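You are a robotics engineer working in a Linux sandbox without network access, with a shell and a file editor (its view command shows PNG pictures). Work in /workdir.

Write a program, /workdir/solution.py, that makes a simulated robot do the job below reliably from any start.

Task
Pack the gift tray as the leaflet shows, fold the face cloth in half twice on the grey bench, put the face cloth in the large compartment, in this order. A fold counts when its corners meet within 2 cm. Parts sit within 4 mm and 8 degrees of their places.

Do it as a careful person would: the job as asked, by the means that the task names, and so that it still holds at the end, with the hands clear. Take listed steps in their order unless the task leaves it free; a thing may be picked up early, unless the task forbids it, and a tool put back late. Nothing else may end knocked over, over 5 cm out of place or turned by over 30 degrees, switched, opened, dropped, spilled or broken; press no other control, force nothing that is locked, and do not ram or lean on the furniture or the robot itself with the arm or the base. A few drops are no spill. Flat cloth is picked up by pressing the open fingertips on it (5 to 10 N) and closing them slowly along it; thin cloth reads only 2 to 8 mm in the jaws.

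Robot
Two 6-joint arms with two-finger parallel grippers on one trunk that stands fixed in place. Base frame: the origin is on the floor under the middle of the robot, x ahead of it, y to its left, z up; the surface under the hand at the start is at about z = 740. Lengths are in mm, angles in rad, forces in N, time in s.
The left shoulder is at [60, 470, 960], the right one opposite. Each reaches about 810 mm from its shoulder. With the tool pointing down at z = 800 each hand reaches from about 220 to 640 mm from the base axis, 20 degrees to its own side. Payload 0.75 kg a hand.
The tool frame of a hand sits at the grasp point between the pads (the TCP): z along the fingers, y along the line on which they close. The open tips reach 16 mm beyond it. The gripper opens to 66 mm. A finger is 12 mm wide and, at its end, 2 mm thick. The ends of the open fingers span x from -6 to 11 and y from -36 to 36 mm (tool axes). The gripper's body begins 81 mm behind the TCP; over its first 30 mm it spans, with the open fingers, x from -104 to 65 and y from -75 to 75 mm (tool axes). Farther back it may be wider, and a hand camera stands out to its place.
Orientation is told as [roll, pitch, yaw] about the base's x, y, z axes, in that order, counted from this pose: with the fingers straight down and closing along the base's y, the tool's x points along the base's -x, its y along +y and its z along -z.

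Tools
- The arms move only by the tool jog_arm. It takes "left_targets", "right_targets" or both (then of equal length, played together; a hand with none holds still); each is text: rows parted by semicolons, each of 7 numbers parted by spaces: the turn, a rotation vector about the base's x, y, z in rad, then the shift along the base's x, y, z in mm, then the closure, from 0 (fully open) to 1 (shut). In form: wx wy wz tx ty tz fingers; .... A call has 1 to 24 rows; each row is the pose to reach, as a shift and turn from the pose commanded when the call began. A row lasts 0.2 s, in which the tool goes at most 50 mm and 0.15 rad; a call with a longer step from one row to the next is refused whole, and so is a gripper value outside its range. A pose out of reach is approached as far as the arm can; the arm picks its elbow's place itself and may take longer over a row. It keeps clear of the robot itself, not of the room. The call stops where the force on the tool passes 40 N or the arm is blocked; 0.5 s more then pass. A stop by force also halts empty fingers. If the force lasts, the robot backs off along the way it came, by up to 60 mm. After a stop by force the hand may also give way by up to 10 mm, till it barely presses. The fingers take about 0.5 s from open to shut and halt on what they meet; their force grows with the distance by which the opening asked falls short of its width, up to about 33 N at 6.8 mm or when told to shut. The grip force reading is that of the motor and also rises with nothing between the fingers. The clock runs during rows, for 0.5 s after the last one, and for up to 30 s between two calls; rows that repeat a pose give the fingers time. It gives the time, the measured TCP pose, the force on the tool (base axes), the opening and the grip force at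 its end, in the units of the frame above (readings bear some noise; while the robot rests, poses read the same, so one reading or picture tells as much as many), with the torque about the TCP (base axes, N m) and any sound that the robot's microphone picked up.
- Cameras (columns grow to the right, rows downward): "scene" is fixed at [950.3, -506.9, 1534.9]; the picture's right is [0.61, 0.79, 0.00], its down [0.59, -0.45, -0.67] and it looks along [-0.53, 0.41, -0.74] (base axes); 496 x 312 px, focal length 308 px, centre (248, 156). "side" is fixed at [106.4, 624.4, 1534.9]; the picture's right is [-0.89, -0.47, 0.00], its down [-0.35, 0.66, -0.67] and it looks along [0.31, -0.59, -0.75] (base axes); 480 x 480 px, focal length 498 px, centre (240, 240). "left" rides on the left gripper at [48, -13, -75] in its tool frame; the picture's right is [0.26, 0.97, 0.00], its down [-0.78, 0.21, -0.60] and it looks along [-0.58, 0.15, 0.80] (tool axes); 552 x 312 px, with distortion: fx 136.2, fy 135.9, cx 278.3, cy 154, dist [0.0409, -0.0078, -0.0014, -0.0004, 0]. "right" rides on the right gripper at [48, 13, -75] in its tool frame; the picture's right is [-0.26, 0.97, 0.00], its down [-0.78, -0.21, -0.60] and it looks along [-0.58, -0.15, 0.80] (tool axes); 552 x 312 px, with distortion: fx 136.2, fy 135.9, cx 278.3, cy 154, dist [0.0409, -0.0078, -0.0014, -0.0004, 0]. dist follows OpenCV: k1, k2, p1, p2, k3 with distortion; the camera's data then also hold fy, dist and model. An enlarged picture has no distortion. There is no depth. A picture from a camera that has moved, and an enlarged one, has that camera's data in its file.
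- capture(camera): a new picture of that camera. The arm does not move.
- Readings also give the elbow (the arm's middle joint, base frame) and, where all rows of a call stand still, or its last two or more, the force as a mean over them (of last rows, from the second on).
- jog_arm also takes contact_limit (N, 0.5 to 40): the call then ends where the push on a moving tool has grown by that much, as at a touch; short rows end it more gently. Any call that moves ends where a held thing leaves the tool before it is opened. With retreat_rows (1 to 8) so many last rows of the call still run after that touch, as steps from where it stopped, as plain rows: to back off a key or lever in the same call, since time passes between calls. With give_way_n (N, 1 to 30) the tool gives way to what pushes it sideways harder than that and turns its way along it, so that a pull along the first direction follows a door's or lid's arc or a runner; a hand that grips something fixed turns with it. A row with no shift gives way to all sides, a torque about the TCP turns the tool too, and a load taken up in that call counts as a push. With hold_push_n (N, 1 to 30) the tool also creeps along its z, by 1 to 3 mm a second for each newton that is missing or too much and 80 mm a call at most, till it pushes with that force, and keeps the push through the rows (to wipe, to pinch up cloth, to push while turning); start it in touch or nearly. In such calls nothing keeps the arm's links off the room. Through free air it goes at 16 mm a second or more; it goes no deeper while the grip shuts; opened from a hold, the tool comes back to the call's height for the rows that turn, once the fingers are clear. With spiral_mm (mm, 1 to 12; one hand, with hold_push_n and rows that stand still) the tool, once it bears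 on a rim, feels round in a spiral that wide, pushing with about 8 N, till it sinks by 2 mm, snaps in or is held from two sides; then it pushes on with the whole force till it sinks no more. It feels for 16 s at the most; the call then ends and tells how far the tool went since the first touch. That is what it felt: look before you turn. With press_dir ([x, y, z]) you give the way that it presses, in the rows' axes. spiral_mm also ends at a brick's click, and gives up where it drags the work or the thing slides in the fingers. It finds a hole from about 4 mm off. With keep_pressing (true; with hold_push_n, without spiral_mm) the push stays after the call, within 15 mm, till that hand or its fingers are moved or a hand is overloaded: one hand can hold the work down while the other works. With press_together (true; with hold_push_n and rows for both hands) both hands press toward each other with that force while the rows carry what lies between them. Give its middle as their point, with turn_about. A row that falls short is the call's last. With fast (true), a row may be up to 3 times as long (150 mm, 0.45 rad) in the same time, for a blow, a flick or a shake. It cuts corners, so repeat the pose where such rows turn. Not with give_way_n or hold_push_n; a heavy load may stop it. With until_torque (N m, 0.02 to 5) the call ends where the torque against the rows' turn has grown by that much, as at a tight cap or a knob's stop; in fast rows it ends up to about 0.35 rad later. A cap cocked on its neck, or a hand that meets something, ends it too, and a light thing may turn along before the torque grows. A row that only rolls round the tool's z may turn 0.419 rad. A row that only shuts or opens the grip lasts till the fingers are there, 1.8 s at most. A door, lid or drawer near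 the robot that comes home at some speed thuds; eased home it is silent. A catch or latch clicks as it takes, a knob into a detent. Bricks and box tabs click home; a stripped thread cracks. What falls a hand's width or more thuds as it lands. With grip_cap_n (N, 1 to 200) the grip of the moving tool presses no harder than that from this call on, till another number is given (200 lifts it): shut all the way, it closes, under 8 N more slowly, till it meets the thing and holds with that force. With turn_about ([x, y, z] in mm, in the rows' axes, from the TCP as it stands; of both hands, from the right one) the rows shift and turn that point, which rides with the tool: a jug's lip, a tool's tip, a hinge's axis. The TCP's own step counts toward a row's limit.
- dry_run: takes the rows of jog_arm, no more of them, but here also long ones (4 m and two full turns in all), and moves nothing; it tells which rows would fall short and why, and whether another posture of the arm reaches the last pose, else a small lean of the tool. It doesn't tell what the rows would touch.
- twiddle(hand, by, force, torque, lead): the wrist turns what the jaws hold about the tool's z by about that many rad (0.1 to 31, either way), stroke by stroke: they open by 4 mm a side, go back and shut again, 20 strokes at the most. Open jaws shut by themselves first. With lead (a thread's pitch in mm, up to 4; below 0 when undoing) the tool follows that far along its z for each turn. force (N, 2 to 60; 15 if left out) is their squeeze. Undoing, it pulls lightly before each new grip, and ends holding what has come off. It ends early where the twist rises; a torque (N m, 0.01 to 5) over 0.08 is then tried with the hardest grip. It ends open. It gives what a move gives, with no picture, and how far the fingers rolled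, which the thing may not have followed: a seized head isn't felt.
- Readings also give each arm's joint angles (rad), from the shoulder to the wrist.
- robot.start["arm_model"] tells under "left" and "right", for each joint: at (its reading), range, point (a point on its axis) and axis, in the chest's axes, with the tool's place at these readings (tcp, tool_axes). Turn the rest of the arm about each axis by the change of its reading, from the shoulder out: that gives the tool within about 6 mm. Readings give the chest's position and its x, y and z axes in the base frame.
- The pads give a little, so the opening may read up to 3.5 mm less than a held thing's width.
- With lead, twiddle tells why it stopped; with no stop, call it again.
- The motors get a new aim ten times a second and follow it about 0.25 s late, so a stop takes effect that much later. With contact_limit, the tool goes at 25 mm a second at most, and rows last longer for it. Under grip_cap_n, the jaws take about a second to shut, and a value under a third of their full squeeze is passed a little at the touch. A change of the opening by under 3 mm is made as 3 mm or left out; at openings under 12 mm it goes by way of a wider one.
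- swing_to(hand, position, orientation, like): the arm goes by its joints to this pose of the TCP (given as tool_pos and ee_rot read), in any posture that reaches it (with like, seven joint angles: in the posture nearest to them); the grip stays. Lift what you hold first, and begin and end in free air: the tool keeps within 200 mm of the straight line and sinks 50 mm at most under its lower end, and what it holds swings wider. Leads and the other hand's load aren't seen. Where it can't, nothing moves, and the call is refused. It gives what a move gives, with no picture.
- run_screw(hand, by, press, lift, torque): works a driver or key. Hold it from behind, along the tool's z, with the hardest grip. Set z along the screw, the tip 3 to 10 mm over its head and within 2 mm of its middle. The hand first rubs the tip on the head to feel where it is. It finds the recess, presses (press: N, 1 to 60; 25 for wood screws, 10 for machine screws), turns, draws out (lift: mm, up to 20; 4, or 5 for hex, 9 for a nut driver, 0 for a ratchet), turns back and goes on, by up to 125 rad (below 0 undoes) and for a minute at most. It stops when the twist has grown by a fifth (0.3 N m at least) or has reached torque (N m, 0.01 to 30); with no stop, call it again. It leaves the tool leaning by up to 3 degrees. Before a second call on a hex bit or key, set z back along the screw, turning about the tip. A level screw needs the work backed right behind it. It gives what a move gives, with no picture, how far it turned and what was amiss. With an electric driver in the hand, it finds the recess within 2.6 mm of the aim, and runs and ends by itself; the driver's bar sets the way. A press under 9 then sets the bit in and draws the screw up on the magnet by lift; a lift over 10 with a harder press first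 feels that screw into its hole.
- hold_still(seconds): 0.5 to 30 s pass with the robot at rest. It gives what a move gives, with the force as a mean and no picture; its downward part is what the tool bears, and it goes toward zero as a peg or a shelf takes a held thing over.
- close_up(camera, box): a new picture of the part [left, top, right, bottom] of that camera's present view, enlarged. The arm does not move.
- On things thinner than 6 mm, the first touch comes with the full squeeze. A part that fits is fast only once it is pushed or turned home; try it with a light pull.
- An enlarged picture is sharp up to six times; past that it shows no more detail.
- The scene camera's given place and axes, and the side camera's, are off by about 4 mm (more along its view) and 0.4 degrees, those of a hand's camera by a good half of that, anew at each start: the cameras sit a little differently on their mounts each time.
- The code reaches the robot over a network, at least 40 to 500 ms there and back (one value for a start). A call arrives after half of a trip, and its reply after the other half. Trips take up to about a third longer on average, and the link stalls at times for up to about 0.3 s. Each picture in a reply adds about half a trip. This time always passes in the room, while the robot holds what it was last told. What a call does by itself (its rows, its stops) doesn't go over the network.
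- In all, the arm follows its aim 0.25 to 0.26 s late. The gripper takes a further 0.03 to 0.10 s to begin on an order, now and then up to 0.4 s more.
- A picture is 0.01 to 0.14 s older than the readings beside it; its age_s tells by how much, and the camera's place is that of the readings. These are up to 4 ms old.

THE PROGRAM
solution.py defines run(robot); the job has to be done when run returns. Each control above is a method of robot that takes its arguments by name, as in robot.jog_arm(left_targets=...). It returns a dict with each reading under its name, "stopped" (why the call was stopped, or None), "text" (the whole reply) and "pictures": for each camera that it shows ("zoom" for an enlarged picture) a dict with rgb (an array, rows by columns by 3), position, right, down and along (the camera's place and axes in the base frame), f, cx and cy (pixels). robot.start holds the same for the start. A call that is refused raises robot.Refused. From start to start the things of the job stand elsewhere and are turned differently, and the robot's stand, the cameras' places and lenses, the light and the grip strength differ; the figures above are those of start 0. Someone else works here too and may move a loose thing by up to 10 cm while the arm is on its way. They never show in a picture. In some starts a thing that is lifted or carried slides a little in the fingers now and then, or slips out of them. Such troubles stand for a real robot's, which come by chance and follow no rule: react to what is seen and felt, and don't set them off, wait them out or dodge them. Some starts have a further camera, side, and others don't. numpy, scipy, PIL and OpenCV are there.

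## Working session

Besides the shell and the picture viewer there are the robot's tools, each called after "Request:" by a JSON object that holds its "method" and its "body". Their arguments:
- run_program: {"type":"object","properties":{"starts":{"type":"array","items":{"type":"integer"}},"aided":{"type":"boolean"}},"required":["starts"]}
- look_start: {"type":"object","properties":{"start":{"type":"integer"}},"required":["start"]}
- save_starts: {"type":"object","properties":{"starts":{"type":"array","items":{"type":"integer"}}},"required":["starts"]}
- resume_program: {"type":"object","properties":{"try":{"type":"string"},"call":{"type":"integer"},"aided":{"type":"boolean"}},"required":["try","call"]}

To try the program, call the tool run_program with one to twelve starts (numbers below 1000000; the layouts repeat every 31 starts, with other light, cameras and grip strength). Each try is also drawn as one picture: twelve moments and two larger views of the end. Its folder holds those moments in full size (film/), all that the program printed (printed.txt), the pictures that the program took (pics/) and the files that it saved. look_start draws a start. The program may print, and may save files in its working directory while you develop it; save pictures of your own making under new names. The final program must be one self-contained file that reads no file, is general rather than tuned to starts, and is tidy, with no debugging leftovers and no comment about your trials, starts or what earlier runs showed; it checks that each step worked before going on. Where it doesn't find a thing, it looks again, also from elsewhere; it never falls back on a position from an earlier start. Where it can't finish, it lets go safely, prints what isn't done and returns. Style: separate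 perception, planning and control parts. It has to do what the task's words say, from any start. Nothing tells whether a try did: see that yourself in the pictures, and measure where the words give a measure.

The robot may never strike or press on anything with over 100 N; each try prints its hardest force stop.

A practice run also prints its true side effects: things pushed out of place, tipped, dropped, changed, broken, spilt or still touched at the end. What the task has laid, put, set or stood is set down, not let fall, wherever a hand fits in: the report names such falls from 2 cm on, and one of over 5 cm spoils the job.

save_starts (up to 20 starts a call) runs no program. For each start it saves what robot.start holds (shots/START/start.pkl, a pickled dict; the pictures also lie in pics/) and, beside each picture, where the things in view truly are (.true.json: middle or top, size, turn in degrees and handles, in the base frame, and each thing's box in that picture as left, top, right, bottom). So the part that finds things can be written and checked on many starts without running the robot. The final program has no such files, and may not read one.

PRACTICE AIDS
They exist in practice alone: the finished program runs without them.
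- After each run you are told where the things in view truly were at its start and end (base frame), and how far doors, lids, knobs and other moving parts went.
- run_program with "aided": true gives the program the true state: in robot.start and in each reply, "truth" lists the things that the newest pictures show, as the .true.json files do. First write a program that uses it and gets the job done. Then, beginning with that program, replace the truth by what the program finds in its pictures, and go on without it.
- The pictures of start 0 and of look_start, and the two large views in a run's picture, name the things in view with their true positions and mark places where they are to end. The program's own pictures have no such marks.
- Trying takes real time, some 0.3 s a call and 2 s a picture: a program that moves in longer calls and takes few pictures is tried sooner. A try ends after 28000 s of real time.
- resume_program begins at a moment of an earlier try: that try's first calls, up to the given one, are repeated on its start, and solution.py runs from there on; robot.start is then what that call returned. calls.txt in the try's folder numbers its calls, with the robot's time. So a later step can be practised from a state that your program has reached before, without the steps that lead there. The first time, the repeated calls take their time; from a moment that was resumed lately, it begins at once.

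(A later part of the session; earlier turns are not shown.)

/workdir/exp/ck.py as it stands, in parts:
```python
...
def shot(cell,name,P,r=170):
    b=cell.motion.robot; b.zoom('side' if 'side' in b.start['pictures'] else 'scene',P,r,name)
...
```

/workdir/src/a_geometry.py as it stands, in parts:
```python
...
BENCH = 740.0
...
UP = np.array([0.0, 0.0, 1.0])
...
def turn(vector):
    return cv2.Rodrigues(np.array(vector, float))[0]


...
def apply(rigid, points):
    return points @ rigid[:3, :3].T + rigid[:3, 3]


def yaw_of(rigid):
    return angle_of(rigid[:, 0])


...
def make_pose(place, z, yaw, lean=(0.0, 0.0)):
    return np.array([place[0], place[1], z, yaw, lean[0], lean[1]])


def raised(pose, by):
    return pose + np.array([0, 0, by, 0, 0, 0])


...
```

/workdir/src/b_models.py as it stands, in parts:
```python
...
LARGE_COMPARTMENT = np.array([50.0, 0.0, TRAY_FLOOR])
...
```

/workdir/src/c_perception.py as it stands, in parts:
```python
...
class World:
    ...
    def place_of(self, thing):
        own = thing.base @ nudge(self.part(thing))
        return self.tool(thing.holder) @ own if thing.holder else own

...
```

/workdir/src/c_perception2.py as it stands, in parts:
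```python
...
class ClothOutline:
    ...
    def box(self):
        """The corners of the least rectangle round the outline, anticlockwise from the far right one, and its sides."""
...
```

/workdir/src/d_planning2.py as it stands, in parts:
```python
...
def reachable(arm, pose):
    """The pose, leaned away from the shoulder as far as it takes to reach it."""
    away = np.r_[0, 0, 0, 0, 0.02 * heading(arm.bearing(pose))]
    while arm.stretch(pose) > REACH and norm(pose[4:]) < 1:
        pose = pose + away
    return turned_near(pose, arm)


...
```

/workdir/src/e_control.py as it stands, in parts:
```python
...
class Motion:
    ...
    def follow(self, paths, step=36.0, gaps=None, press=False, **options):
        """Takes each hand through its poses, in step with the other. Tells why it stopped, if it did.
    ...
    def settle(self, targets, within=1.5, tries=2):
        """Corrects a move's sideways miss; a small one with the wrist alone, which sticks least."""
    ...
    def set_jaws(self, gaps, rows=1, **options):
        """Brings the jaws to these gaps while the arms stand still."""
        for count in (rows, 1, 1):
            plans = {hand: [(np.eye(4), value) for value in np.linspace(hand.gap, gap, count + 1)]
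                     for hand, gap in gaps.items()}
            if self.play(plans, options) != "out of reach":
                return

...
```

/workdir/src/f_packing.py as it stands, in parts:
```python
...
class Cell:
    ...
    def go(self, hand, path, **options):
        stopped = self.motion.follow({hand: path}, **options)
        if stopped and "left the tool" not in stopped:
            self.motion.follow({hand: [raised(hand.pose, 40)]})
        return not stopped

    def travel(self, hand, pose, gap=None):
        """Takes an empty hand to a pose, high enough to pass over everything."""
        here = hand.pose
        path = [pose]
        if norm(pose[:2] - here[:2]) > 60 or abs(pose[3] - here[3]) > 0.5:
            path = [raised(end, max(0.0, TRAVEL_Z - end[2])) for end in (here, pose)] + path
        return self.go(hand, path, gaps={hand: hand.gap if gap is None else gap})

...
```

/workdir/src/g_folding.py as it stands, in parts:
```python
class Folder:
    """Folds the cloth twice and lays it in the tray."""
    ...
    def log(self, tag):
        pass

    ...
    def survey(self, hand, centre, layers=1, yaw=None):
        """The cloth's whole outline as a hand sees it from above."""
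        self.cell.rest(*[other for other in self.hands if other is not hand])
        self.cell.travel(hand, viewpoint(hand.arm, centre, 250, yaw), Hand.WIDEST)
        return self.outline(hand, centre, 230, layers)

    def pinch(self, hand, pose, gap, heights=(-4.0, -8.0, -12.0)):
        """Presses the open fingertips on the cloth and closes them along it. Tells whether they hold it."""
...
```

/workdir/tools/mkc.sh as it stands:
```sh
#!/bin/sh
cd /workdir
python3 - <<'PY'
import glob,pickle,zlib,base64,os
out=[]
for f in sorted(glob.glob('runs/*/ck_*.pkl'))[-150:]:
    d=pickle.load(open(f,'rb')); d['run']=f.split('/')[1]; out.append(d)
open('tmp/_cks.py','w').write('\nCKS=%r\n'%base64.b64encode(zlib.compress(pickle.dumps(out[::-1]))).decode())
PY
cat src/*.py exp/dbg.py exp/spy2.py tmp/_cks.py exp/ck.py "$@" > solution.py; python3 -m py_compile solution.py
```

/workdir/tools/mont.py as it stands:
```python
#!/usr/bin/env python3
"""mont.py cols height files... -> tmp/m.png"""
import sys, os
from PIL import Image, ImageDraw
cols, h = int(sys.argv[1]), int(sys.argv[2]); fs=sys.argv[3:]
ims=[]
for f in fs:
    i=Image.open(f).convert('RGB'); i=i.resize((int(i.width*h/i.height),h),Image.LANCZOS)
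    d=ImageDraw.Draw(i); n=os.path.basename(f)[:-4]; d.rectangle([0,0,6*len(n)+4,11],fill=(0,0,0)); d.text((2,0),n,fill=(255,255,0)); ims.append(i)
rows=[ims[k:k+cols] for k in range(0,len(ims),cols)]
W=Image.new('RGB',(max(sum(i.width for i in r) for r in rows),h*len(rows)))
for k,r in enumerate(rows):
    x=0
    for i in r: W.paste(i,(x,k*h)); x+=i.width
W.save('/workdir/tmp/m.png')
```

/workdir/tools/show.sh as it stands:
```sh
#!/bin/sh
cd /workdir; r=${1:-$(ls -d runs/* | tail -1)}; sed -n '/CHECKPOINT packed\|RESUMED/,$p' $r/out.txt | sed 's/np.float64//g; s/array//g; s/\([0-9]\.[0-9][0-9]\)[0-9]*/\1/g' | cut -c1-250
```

View /workdir/tmp/m.png

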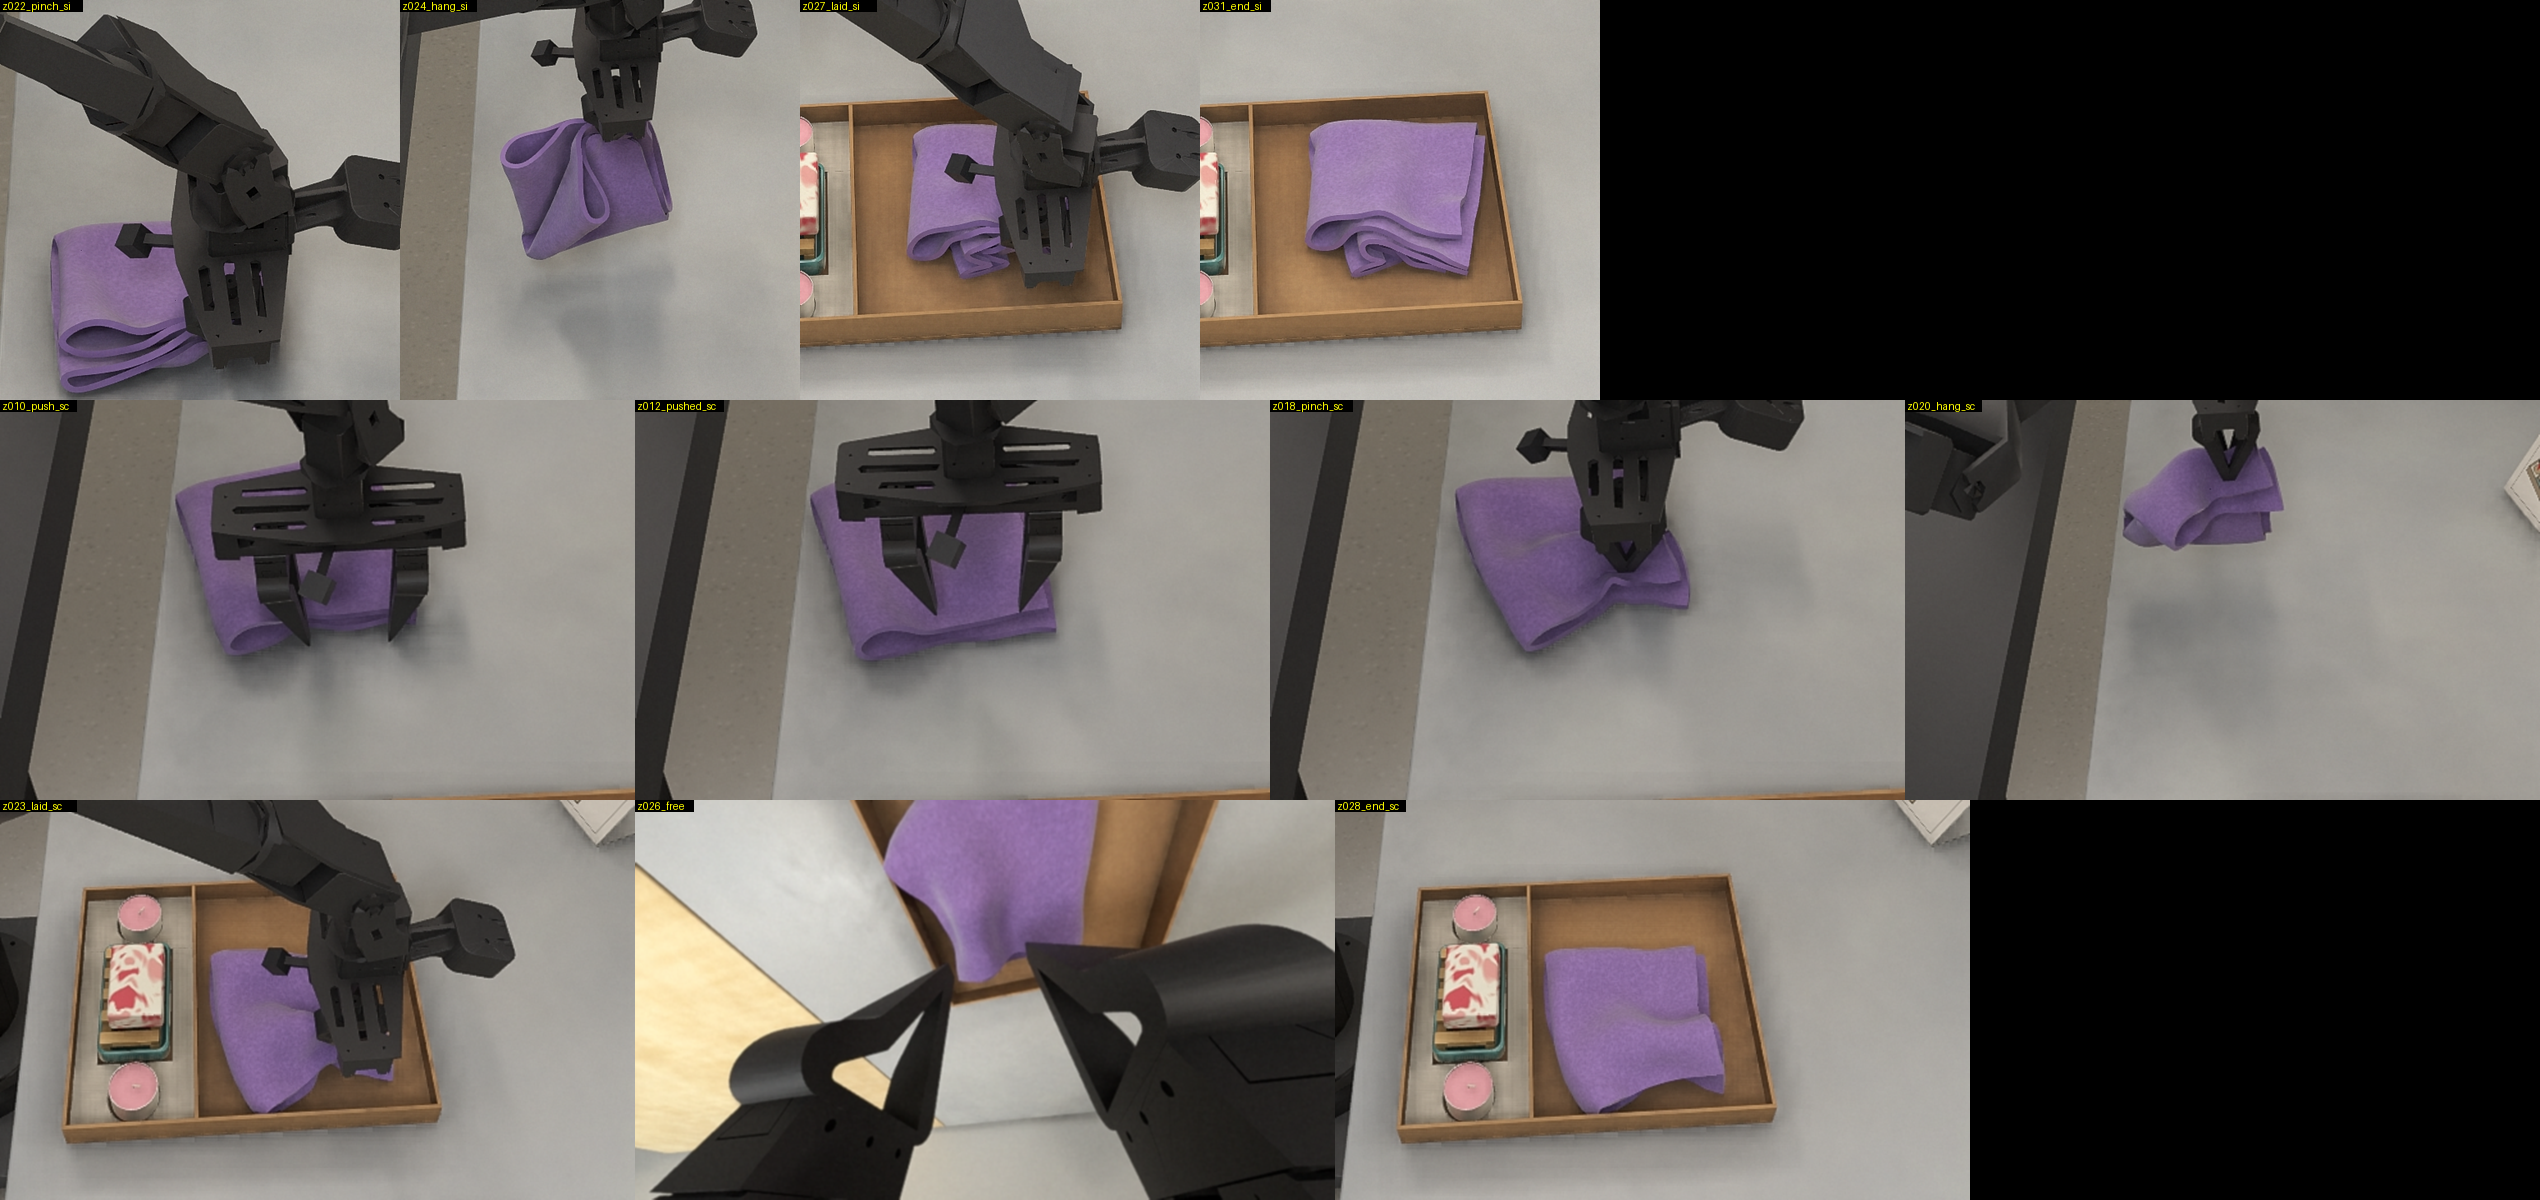

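```bash
cd /workdir && cat > exp/f2.py <<'EOF'
@staged
def run(cell,stage):
    f=Folder(cell); L,R=cell.left,cell.right; m=cell.motion
    o=f.survey(R,f.site-[68,68],4,0.); c,s=o.box(); print('BOX',s); f.log('TWICE')
    k=c[0]; P=k.at(*AT); mid=k.at(s[1]/2,s[0]/2); yaw=k.yaw-np.pi/2
    p=reachable(R.arm,make_pose(P,BENCH+50,yaw+TURN)); cell.travel(R,p,66); m.settle({R:p},2)
    f.pinch(R,p,GAP,(0.,-4.,-8.)); shot(cell,'pinch',(*mid,760),120)
    tray=cell.world.place_of(cell.tray); off=turn(UP*(yaw_of(tray)-yaw))[:2,:2]@(P-mid); G=apply(tray,LARGE_COMPARTMENT)[:2]+off
    st=R.pose
    def at(P,z,y): return reachable(R.arm,make_pose(P,BENCH+z,y+TURN))
    cell.go(R,[at(st[:2],HIGH,yaw)],step=12); f.log('up'); shot(cell,'up',(*mid,790),120)
    cell.go(R,[at(G,HIGH,yaw_of(tray))],step=22); f.log('over'); shot(cell,'over',(*G,790),140); 
    cell.go(R,[at(G,40,yaw_of(tray))],step=10); f.log('low')
    m.follow({R:[at(G,LOW,yaw_of(tray))]},step=8,press=True); f.log('laid'); shot(cell,'laid',(*G,760),140)
    m.set_jaws({R:GAP},rows=8); f.log('open')
    cell.go(R,[raised(R.pose,50),at(G,200,0)],step=14); f.survey(R,G,4,0.); shot(cell,'end',(*G,760),140); f.log('END')
EOF
echo "AT=(52,62); TURN=0.; GAP=66.; HIGH=110; LOW=12" > tmp/v.py; tools/mkc.sh exp/f2.py tmp/v.py
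```

```text
(no output)
```

Request:
{"method": "resume_program", "body": {"try": "023_start14", "call": 417, "aided": true}}

```text
start 14: the program ran to its end; ended at 574 s after 23 calls; force stops 0; side effects: none; picture: runs/024_start14/film.png
truly, at the start (base frame, mm): soap dish middle [422.0, 76.0, 749.0], turned -70.0 degrees; slatted rack middle [348.0, 407.0, 751.0], turned -141.0 degrees; guest soap middle [583.0, 315.0, 751.0], turned 39.0 degrees; tea light middle [414.0, 229.0, 752.0], turned -108.0 degrees; tea light middle [451.0, 541.0, 752.0], turned 50.0 degrees; face cloth middle [582.0, 5.0, 763.0], its own corners [[588.0, 81.0, 746.0], [537.0, -3.0, 743.0], [613.0, -132.0, 743.0], [651.0, 85.0, 744.0]], 31% lying open; grey bench top [682.0, -2.0, 740.0], turned -90.0 degrees; large compartment top [527.0, -302.0, 744.0], turned -90.0 degrees; gift tray middle [477.0, -302.0, 754.0], turned -90.0 degrees
truly, at the end (base frame, mm): soap dish middle [372.0, -302.0, 753.0], turned -90.0 degrees; slatted rack middle [374.0, -301.0, 759.0], turned 90.0 degrees; guest soap middle [373.0, -302.0, 782.0], turned -90.0 degrees; tea light middle [373.0, -382.0, 756.0], turned -140.0 degrees; tea light middle [374.0, -221.0, 756.0], turned -9.0 degrees; face cloth middle [522.0, -323.0, 763.0], its own corners [[581.0, -366.0, 766.0], [582.0, -365.0, 747.0], [586.0, -369.0, 752.0], [585.0, -381.0, 752.0]], 20% lying open; grey bench top [682.0, -2.0, 740.0], turned -90.0 degrees; large compartment top [517.0, -301.0, 744.0], turned -90.0 degrees; gift tray middle [467.0, -301.0, 754.0], turned -90.0 degrees
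```

```bash
cd /workdir; r=$(ls -d runs/* | tail -1); tools/show.sh; python3 tools/mont.py 3 400 $r/z*.png $(ls $r/o*.jpg | tail -1)
```

```text
RESUMED 023_start14 twice 535.0 535.0
BOX [143.19 147.05]
TWICE    n4 t545 [[431, -93, 763], [432, -100, 743], [433, -106, 748], [435, -106, 753]] 0.27 777.0 SPREAD 14 | l [ 304.1  246.1 1039.6] o29.8 Fz1 | r [382.2 -39.9 981.2] o66.0 Fz-3
down     n8 t550 [[432, -90, 764], [434, -97, 743], [435, -103, 749], [436, -104, 755]] 0.26 775.0 SPREAD 15 | l [ 304.2  247.1 1039.7] o29.8 Fz1 | r [386.9 -44.8 751.9] o65.6 Fz12
pinched  n10 t555 [[424, -79, 763], [437, -78, 743], [437, -83, 749], [432, -93, 751]] 0.2 782.0 SPREAD 16 | l [ 303.6  247.7 1040. ] o29.8 Fz1 | r [388.5 -41.6 750.8] o17.2 Fz11
up       n12 t558 [[427, -75, 853], [433, -67, 809], [436, -73, 818], [440, -78, 823]] 0.14 871.0 SPREAD 13 | l [ 303.6  247.7 1040. ] o29.8 Fz-1 | r [387.5 -39.9 841.9] o16.7 Fz-5
over     n14 t562 [[572, -348, 870], [575, -341, 825], [579, -346, 834], [583, -350, 839]] 0.13 889.0 SPREAD 12 | l [ 303.5  247.7 1040.3] o29.8 Fz-1 | r [ 532.1 -315.2  861.6] o16.3 Fz-1
low      n16 t564 [[572, -349, 789], [576, -348, 750], [581, -350, 758], [584, -354, 763]] 0.16 809.0 SPREAD 13 | l [ 303.5  247.7 1040.3] o29.8 Fz-0 | r [ 532.8 -317.3  779.3] o16.3 Fz4
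laid     n17 t566 [[571, -350, 775], [575, -353, 752], [579, -356, 760], [579, -363, 764]] 0.16 796.0 SPREAD 15 | l [ 303.5  247.7 1040.3] o29.8 Fz-0 | r [ 533.8 -316.5  763.6] o16.0 Fz17
open     n19 t569 [[573, -365, 776], [581, -363, 752], [585, -366, 758], [585, -377, 759]] 0.19 792.0 SPREAD 17 | l [ 303.1  248.2 1041. ] o29.8 Fz0 | r [ 534.7 -319.6  758.1] o64.8 Fz10
END      n23 t573 [[581, -366, 766], [582, -365, 747], [586, -369, 752], [585, -381, 752]] 0.2 793.0 SPREAD 16 | l [ 303.1  248.2 1041. ] o29.8 Fz-1 | r [ 540.8 -317.4  995.2] o66.0 Fz-4
real 121 sim 573
```

View /workdir/tmp/m.png

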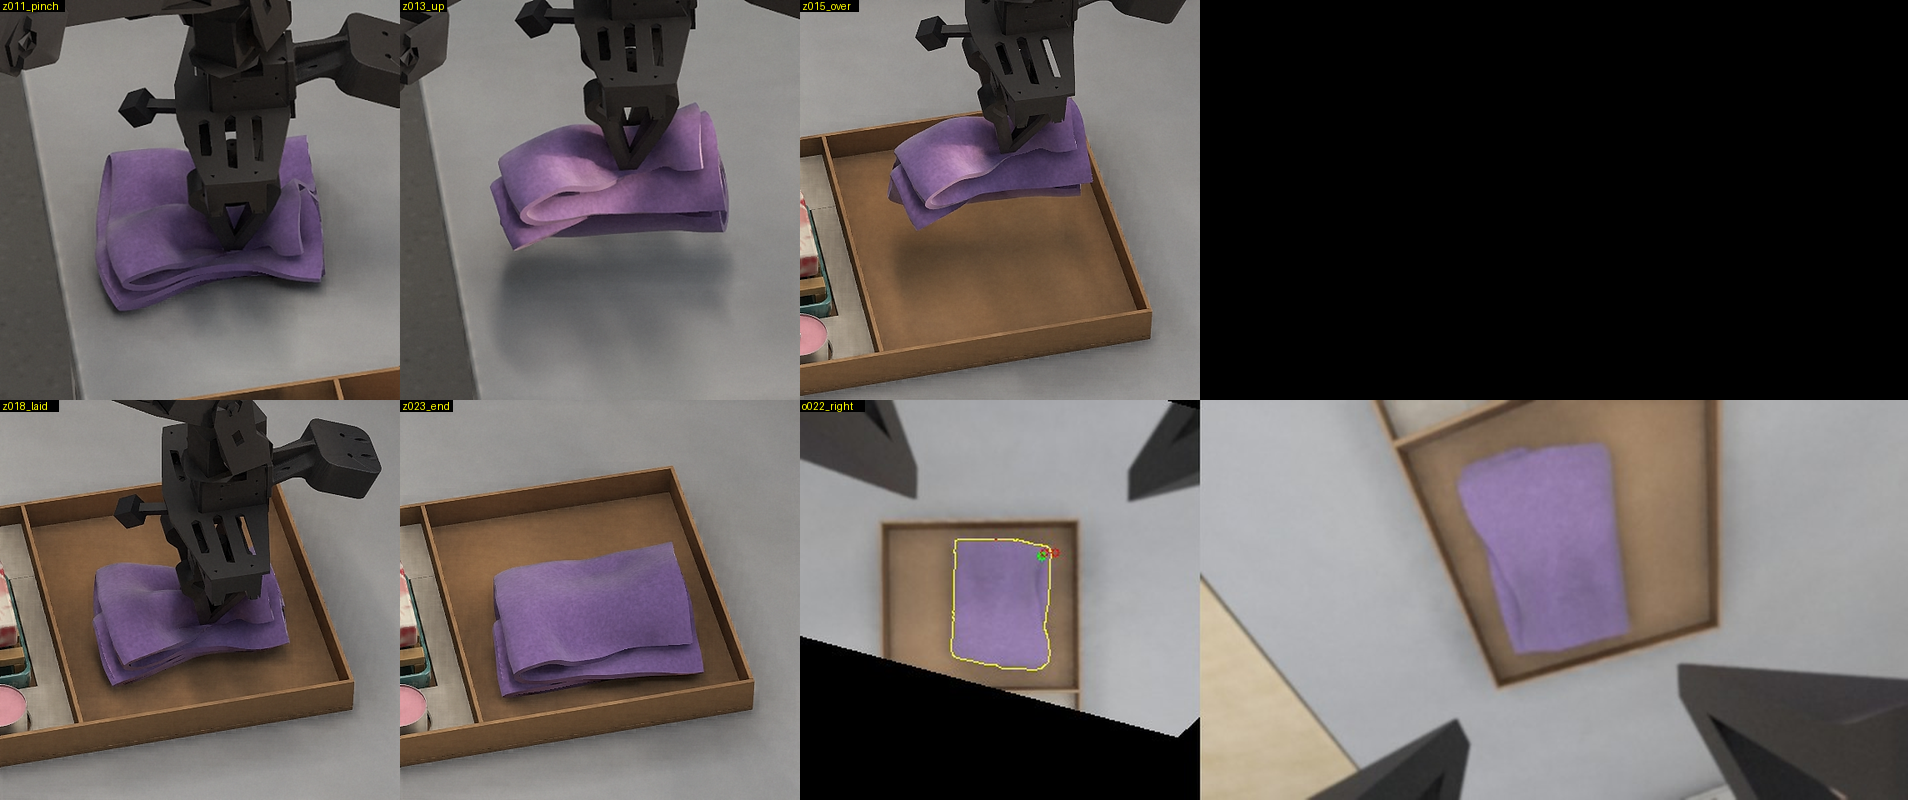

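```bash
cd /workdir && ls -la . src exp tools && wc -l src/*.py && cat src/g_folding.py
```

```text
.:
total 232
drwxr-xr-x 12 agent agent   4096 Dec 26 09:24 .
drwxr-xr-x 22 root  root    4096 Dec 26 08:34 ..
drwxr-xr-x  2 agent agent   4096 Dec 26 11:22 __pycache__
drwxr-xr-x  2 agent agent   4096 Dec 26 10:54 an
drwxr-xr-x  2 agent agent   4096 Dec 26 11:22 exp
drwxr-xr-x  2 agent agent   4096 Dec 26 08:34 pics
drwxr-xr-x 33 agent agent   4096 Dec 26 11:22 runs
drwxr-xr-x 33 agent agent   4096 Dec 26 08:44 shots
-rw-r--r--  1 agent agent 185807 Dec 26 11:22 solution.py
drwxr-xr-x  2 agent agent   4096 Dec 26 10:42 src
drwxr-xr-x  3 agent agent   4096 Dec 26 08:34 start0
drwxr-xr-x  2 agent agent   4096 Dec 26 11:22 tmp
drwxr-xr-x  2 agent agent   4096 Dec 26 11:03 tools

exp:
total 96
drwxr-xr-x  2 agent agent 4096 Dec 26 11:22 .
drwxr-xr-x 12 agent agent 4096 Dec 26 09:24 ..
-rw-r--r--  1 agent agent 7059 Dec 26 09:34 _state.py
-rw-r--r--  1 agent agent 3707 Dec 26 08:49 base.py
-rw-r--r--  1 agent agent 1266 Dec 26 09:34 c1.py
-rw-r--r--  1 agent agent 1623 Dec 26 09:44 c2.py
-rw-r--r--  1 agent agent  868 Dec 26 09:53 c3.py
-rw-r--r--  1 agent agent 1304 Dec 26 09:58 c4.py
-rw-r--r--  1 agent agent 1681 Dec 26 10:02 c5.py
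-rw-r--r--  1 agent agent 4117 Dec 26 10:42 ck.py
-rw-r--r--  1 agent agent 2013 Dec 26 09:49 dbg.py
-rw-r--r--  1 agent agent 2091 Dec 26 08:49 e1.py
-rw-r--r--  1 agent agent 1748 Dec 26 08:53 e2.py
-rw-r--r--  1 agent agent 1679 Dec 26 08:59 e3.py
-rw-r--r--  1 agent agent  748 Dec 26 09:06 e4.py
-rw-r--r--  1 agent agent 1763 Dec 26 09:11 e5.py
-rw-r--r--  1 agent agent 1430 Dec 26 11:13 f1.py
-rw-r--r--  1 agent agent 1140 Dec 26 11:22 f2.py
-rw-r--r--  1 agent agent  500 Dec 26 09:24 p1.py
-rw-r--r--  1 agent agent 1445 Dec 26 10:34 p2.py
-rw-r--r--  1 agent agent 2447 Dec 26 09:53 res.py
-rw-r--r--  1 agent agent 1676 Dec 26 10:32 spy2.py

src:
total 100
drwxr-xr-x  2 agent agent  4096 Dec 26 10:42 .
drwxr-xr-x 12 agent agent  4096 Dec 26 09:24 ..
-rw-r--r--  1 agent agent  5261 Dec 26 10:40 a_geometry.py
-rw-r--r--  1 agent agent  3597 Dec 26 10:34 b_models.py
-rw-r--r--  1 agent agent 22158 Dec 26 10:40 c_perception.py
-rw-r--r--  1 agent agent  3815 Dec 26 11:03 c_perception2.py
-rw-r--r--  1 agent agent  7194 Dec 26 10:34 d_planning.py
-rw-r--r--  1 agent agent  2074 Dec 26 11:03 d_planning2.py
-rw-r--r--  1 agent agent  6699 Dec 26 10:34 e_control.py
-rw-r--r--  1 agent agent 19901 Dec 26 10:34 f_packing.py
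-rw-r--r--  1 agent agent 11599 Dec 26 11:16 g_folding.py

tools:
total 32
drwxr-xr-x  2 agent agent 4096 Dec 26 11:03 .
drwxr-xr-x 12 agent agent 4096 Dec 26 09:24 ..
-rwxr-xr-x  1 agent agent  113 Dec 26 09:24 mk.sh
-rwxr-xr-x  1 agent agent  432 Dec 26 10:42 mkc.sh
-rwxr-xr-x  1 agent agent  138 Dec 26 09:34 mkx.sh
-rwxr-xr-x  1 agent agent  680 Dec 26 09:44 mont.py
-rwxr-xr-x  1 agent agent  196 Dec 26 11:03 show.sh
-rw-r--r--  1 agent agent  855 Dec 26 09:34 state.py
  180 src/a_geometry.py
   68 src/b_models.py
  410 src/c_perception.py
   63 src/c_perception2.py
  136 src/d_planning.py
   44 src/d_planning2.py
  145 src/e_control.py
  390 src/f_packing.py
  221 src/g_folding.py
 1657 total


class Folder:
    """Folds the cloth twice and lays it in the tray."""

    HEM, INSIDE, HOLD = 16.0, 8.0, 24.0
    BACK2, BACK3 = 68.0, 80.0

    def __init__(self, cell):
        self.cell, self.world, self.eyes, self.motion = cell, cell.world, cell.eyes, cell.motion
        self.hands = (cell.right, cell.left)

    def log(self, tag):
        pass

    @property
    def site(self):
        """Where the middle of the once folded cloth's open edge is to lie."""
        return np.array([self.cell.front + 135, max(40.0, self.world.outline_points(self.cell.tray)[:, 1].max() + 205)])

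    def outline(self, hand, centre, radius, layers=1):
        view = self.eyes.look(hand.name, np.r_[centre, BENCH] + ring(radius, 0))
        return ClothOutline(view, self.world.camera(view), centre, radius, BENCH + LAYER * (layers + 0.5) / 2)

    def corner_near(self, hand, expected, radius, layers=1, arm=30):
        """The corner that the hand sees nearest to the expected one, or None."""
        found = [corner for corner in self.outline(hand, expected.place, radius + 60, layers).corners(arm, 2.5 + layers)
                 if norm(corner.place - expected.place) < radius and abs(wrap(corner.yaw - expected.yaw)) < 0.7]
        return min(found, key=lambda corner: norm(corner.place - expected.place) / 10 + corner.flaw, default=None)

    def locate(self):
        """The middle of the cloth, looked for from more places until it is seen."""
        cell = self.cell
        plan = Plan(WORK_AREA[0] - 60, WORK_AREA[1] + 60, 6.0)
        for number in range(4):
            poses = {hand: lookouts(hand.name)[number if number < 3 or hand is cell.right else 0] for hand in self.hands}
            for hand in self.hands[::-1]:
                if number:
                    cell.travel(hand, poses[hand])
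                else:
                    cell.rest(hand)
            mask = covered_bench(self.world, [self.eyes.look(name) for name in HANDS], plan, ["purple"])
            if mask.sum() * plan.cell ** 2 > 6000:
                return np.median(plan.places[mask], axis=0)
        raise Trouble("the face cloth was not found")

    def survey(self, hand, centre, layers=1, yaw=None):
        """The cloth's whole outline as a hand sees it from above."""
        self.cell.rest(*[other for other in self.hands if other is not hand])
        self.cell.travel(hand, viewpoint(hand.arm, centre, 250, yaw), Hand.WIDEST)
        return self.outline(hand, centre, 230, layers)

    def pinch(self, hand, pose, gap, heights=(-4.0, -8.0, -12.0)):
        """Presses the open fingertips on the cloth and closes them along it. Tells whether they hold it."""
        self.motion.set_jaws({hand: gap})
        for height in heights:
            if self.motion.follow({hand: [np.r_[pose[:2], BENCH + height, pose[3:]]]}, step=8, press=True):
                return False
            self.log("down")
            if hand.pose[2] - BENCH - height > 4.5:
                break
        self.motion.set_jaws({hand: 0.0}, rows=8)
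        self.motion.set_jaws({hand: 0.0})
        self.log("pinched")
        return self.holding(hand)

    @staticmethod
    def holding(*hands):
        return all(1.2 < hand.opening < 40 and hand.gap == 0 for hand in hands)

    def release(self, *hands, gap=30.0):
        self.motion.set_jaws({hand: gap for hand in hands}, rows=5)
        self.log("open")
        self.motion.follow({hand: [raised(hand.pose, 25), reachable(hand.arm, raised(hand.pose, 70))] for hand in hands},
                           step=14)
        self.log("free")

    def take_edge(self, hand, corner, side, layers, back, gap, lean, heights=(-4.0, -8.0, -12.0)):
        """Pinches the side edge by a corner, having looked at it from high and from close above.

        Returns the corner as last seen, or None if the hand does not hold the cloth.
        """
        def pose(height, back=back):
            return edge_pose(hand.arm, corner, side, self.INSIDE, back, BENCH + height, lean)

        for height, radius in ((120, 110), (18 + LAYER * layers + 20, 25)):
            self.cell.travel(hand, pose(height, min(back, 25)), Hand.WIDEST)
            corner = self.corner_near(hand, corner, radius, layers)
            if corner is None:
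                return None
            print("  corner", hand.name, corner.place, np.degrees(corner.yaw), corner.flaw)
        self.cell.go(hand, [pose(30 + LAYER * layers), pose(18 + LAYER * layers)], step=12, gaps={hand: gap})
        self.motion.settle({hand: pose(18 + LAYER * layers)}, 2.0)
        held = self.pinch(hand, pose(0), gap, heights)
        print("  miss", pose(0) - hand.pose)
        return corner if held else None

    def drag(self, grip, shift, turned):
        """Grips the cloth at a place and slides it over the bench."""
        cell = self.cell
        poses = {hand: best_pose(hand.arm, grip, BENCH + 12, hand.arm.bearing(grip) + np.array([0, -0.5, 0.5]),
                                 cell.far, hand.pose) for hand in self.hands}
        hand = min(self.hands, key=lambda hand: poses[hand][1])
        pose = poses[hand][0]
        cell.rest(*[other for other in self.hands if other is not hand])
        cell.travel(hand, raised(pose, 70), Hand.WIDEST)
        if self.pinch(hand, pose, Hand.WIDEST, (12.0, 4.0, -4.0, -8.0)):
            here = hand.pose
            end = make_pose(here[:2] + shift, here[2] + 2, here[3] + turned, here[4:])
            cell.go(hand, [reachable(hand.arm, end)], step=16)
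            self.log("dragged")
        self.release(hand, gap=60.0)

    def find_hem(self):
        """Brings two neighbouring corners to where the hands can take them, and returns them."""
        goal = self.site + [35, 0]
        for attempt in range(5):
            centre = self.locate()
            outlines = [self.survey(hand, centre) for hand in self.hands[::-1]]
            pair = corner_pair([outline.corners() for outline in outlines])
            if pair is None:
                raise Trouble("no corners")
            line, middle = pair[1].place - pair[0].place, (pair[0].place + pair[1].place) / 2
            print("pair", [(c.place, np.degrees(c.yaw), c.flaw) for c in pair])
            turned = wrap(np.pi / 2 - angle_of(line))
            if norm(middle - goal) < 60 and abs(turned) < 0.45:
                return pair
            grip = middle + 72 * heading(angle_of(line) + np.pi / 2)
            turned = np.clip(turned, -1.3, 1.3)
            self.drag(grip, goal + 72 * heading(angle_of(line) + turned + np.pi / 2) - grip, turned)
        raise Trouble("the face cloth could not be laid out")

    def take_hem(self, pair):
        """Pinches both ends of a hem."""
        right, left = self.hands
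        self.cell.rest(left)
        if not self.take_edge(right, pair[0], -1, 1, self.HEM, 36.0, 0.12):
            return False
        self.cell.go(right, [raised(right.pose, 14), reachable(right.arm, make_pose(right.pose, BENCH + 22, np.pi, (0, 0.5)))])
        self.log("aside")
        return bool(self.take_edge(left, pair[1], 1, 1, self.HEM, 36.0, 0.12)) and self.holding(right, left)

    def spread(self, ends, width, *stations, step=18):
        """Moves both hands with the hem through stations (back from the ends, z, lean forward)."""
        middle, line = (ends[0] + ends[1]) / 2, unit(ends[1] - ends[0])
        backward = angle_of(line) + np.pi / 2
        paths = {hand: [reachable(hand.arm, make_pose(
            middle + OWN_SIDE[hand.name] * (width / 2 - self.HOLD) * line + back * heading(backward), z, backward,
            -0.25 * OWN_SIDE[hand.name] * line - lean * heading(backward))) for back, z, lean in stations]
            for hand in self.hands}
        stopped = self.motion.follow(paths, step=step)
        self.log("spread")
        return not stopped and self.holding(*self.hands)

    def fold_once(self):
        """Hangs the cloth from the held hem, lays its lower half on the bench and the hem on the opposite one."""
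        right, left = self.hands
        width = CLOTH - 8
        lower = [Corner(self.site + [0, side * CLOTH / 2], yaw) for side, yaw in ((-1, np.pi / 2), (1, np.pi))]
        ends = [corner.place for corner in lower]
        if not (self.spread(ends, width - 35, (-15, BENCH + 130, 0.1), step=25)
                and self.spread(ends, width, (-30, BENCH + 325, 0.2), (-57, BENCH + 305, 0.2), step=25)
                and self.spread(ends, width, (-7, BENCH + 250, 0.2), (83, BENCH + 190, 0.2), (150, BENCH + 120, 0.2),
                                (110, BENCH + 120, 0.2), (60, BENCH + 85, 0.25))):
            return False
        for station, radius in (((self.HEM + 12, BENCH + 45, 0.1), 70), (None, 30)):
            seen = [self.corner_near(hand, corner, radius, arm=26) for hand, corner in zip(self.hands, lower)]
            print("  lower", [(c.place, np.degrees(c.yaw), c.flaw) if c else None for c in seen])
            lower = [new or old for new, old in zip(seen, lower)]
            width = min(norm(lower[1].place - lower[0].place), CLOTH + 12) - 4
            ends = [corner.place + [0, -9] for corner in lower]
            if not self.spread(ends, width, station or (self.HEM, BENCH + 17, 0.0), step=12):
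                return False
        self.release(right, left)
        return True

    def fold_twice(self, corners):
        """Lays the left end of the once folded cloth on its right end."""
        hand, back = self.cell.left, self.BACK2
        if not self.take_edge(hand, corners[1], 1, 2, back, 40.0, 0.12):
            return False
        start, end = hand.pose, corners[0]

        def over(share, height):
            goal = end.at(27, back)
            yaw = start[3] + min(1.0, share) * wrap(end.yaw + np.pi / 2 - start[3])
            return reachable(hand.arm, make_pose(start[:2] + share * (goal - start[:2]), BENCH + height, yaw))

        for stations, radius in ((((0.05, 60), (0.25, 102), (0.5, 118)), 45), (((0.8, 92),), 20), (((0.95, 55), (1, 26)), 0)):
            moved = self.cell.go(hand, [over(*station) for station in stations], step=13)
            self.log("arc")
            if not (moved and self.holding(hand)):
                return False
            if radius:
                seen = self.corner_near(hand, end, radius, 2)
                print("  end", seen and (seen.place, np.degrees(seen.yaw), seen.flaw))
                end = seen or end
        self.motion.settle({hand: over(1, 26)}, 3.0, 1)
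        self.release(hand)
        return True

    def stow(self, corners, sides):
        """Lifts the folded cloth by its open end and lays it in the large compartment."""
        cell, hand = self.cell, self.cell.right
        if not self.take_edge(hand, corners[3], 1, 4, self.BACK3, 46.0, 0.3, (0.0, -4.0, -8.0)):
            return False
        start, tray = hand.pose, self.world.place_of(cell.tray)

        def over(y, height):
            place = apply(tray, LARGE_COMPARTMENT + [self.BACK3 - sides[0] / 2, y, 0])
            return reachable(hand.arm, make_pose(place, BENCH + height, yaw_of(tray), 0.3 * tray[:2, 1]))

        lifted = [reachable(hand.arm, make_pose(start[:2] + [0, y], BENCH + height, start[3], start[4:]))
                  for y, height in ((12, 60), (45, 125), (55, 185))]
        for path, step in ((lifted, 15), ([over(45, 185)], 22), ([over(40, 140), over(-5, 95), over(-45, 50), over(-55, 20)], 12)):
            moved = cell.go(hand, path, step=step)
            self.log("stow")
            if not (moved and self.holding(hand)):
                return False
        self.release(hand, gap=45.0)
        return True
```

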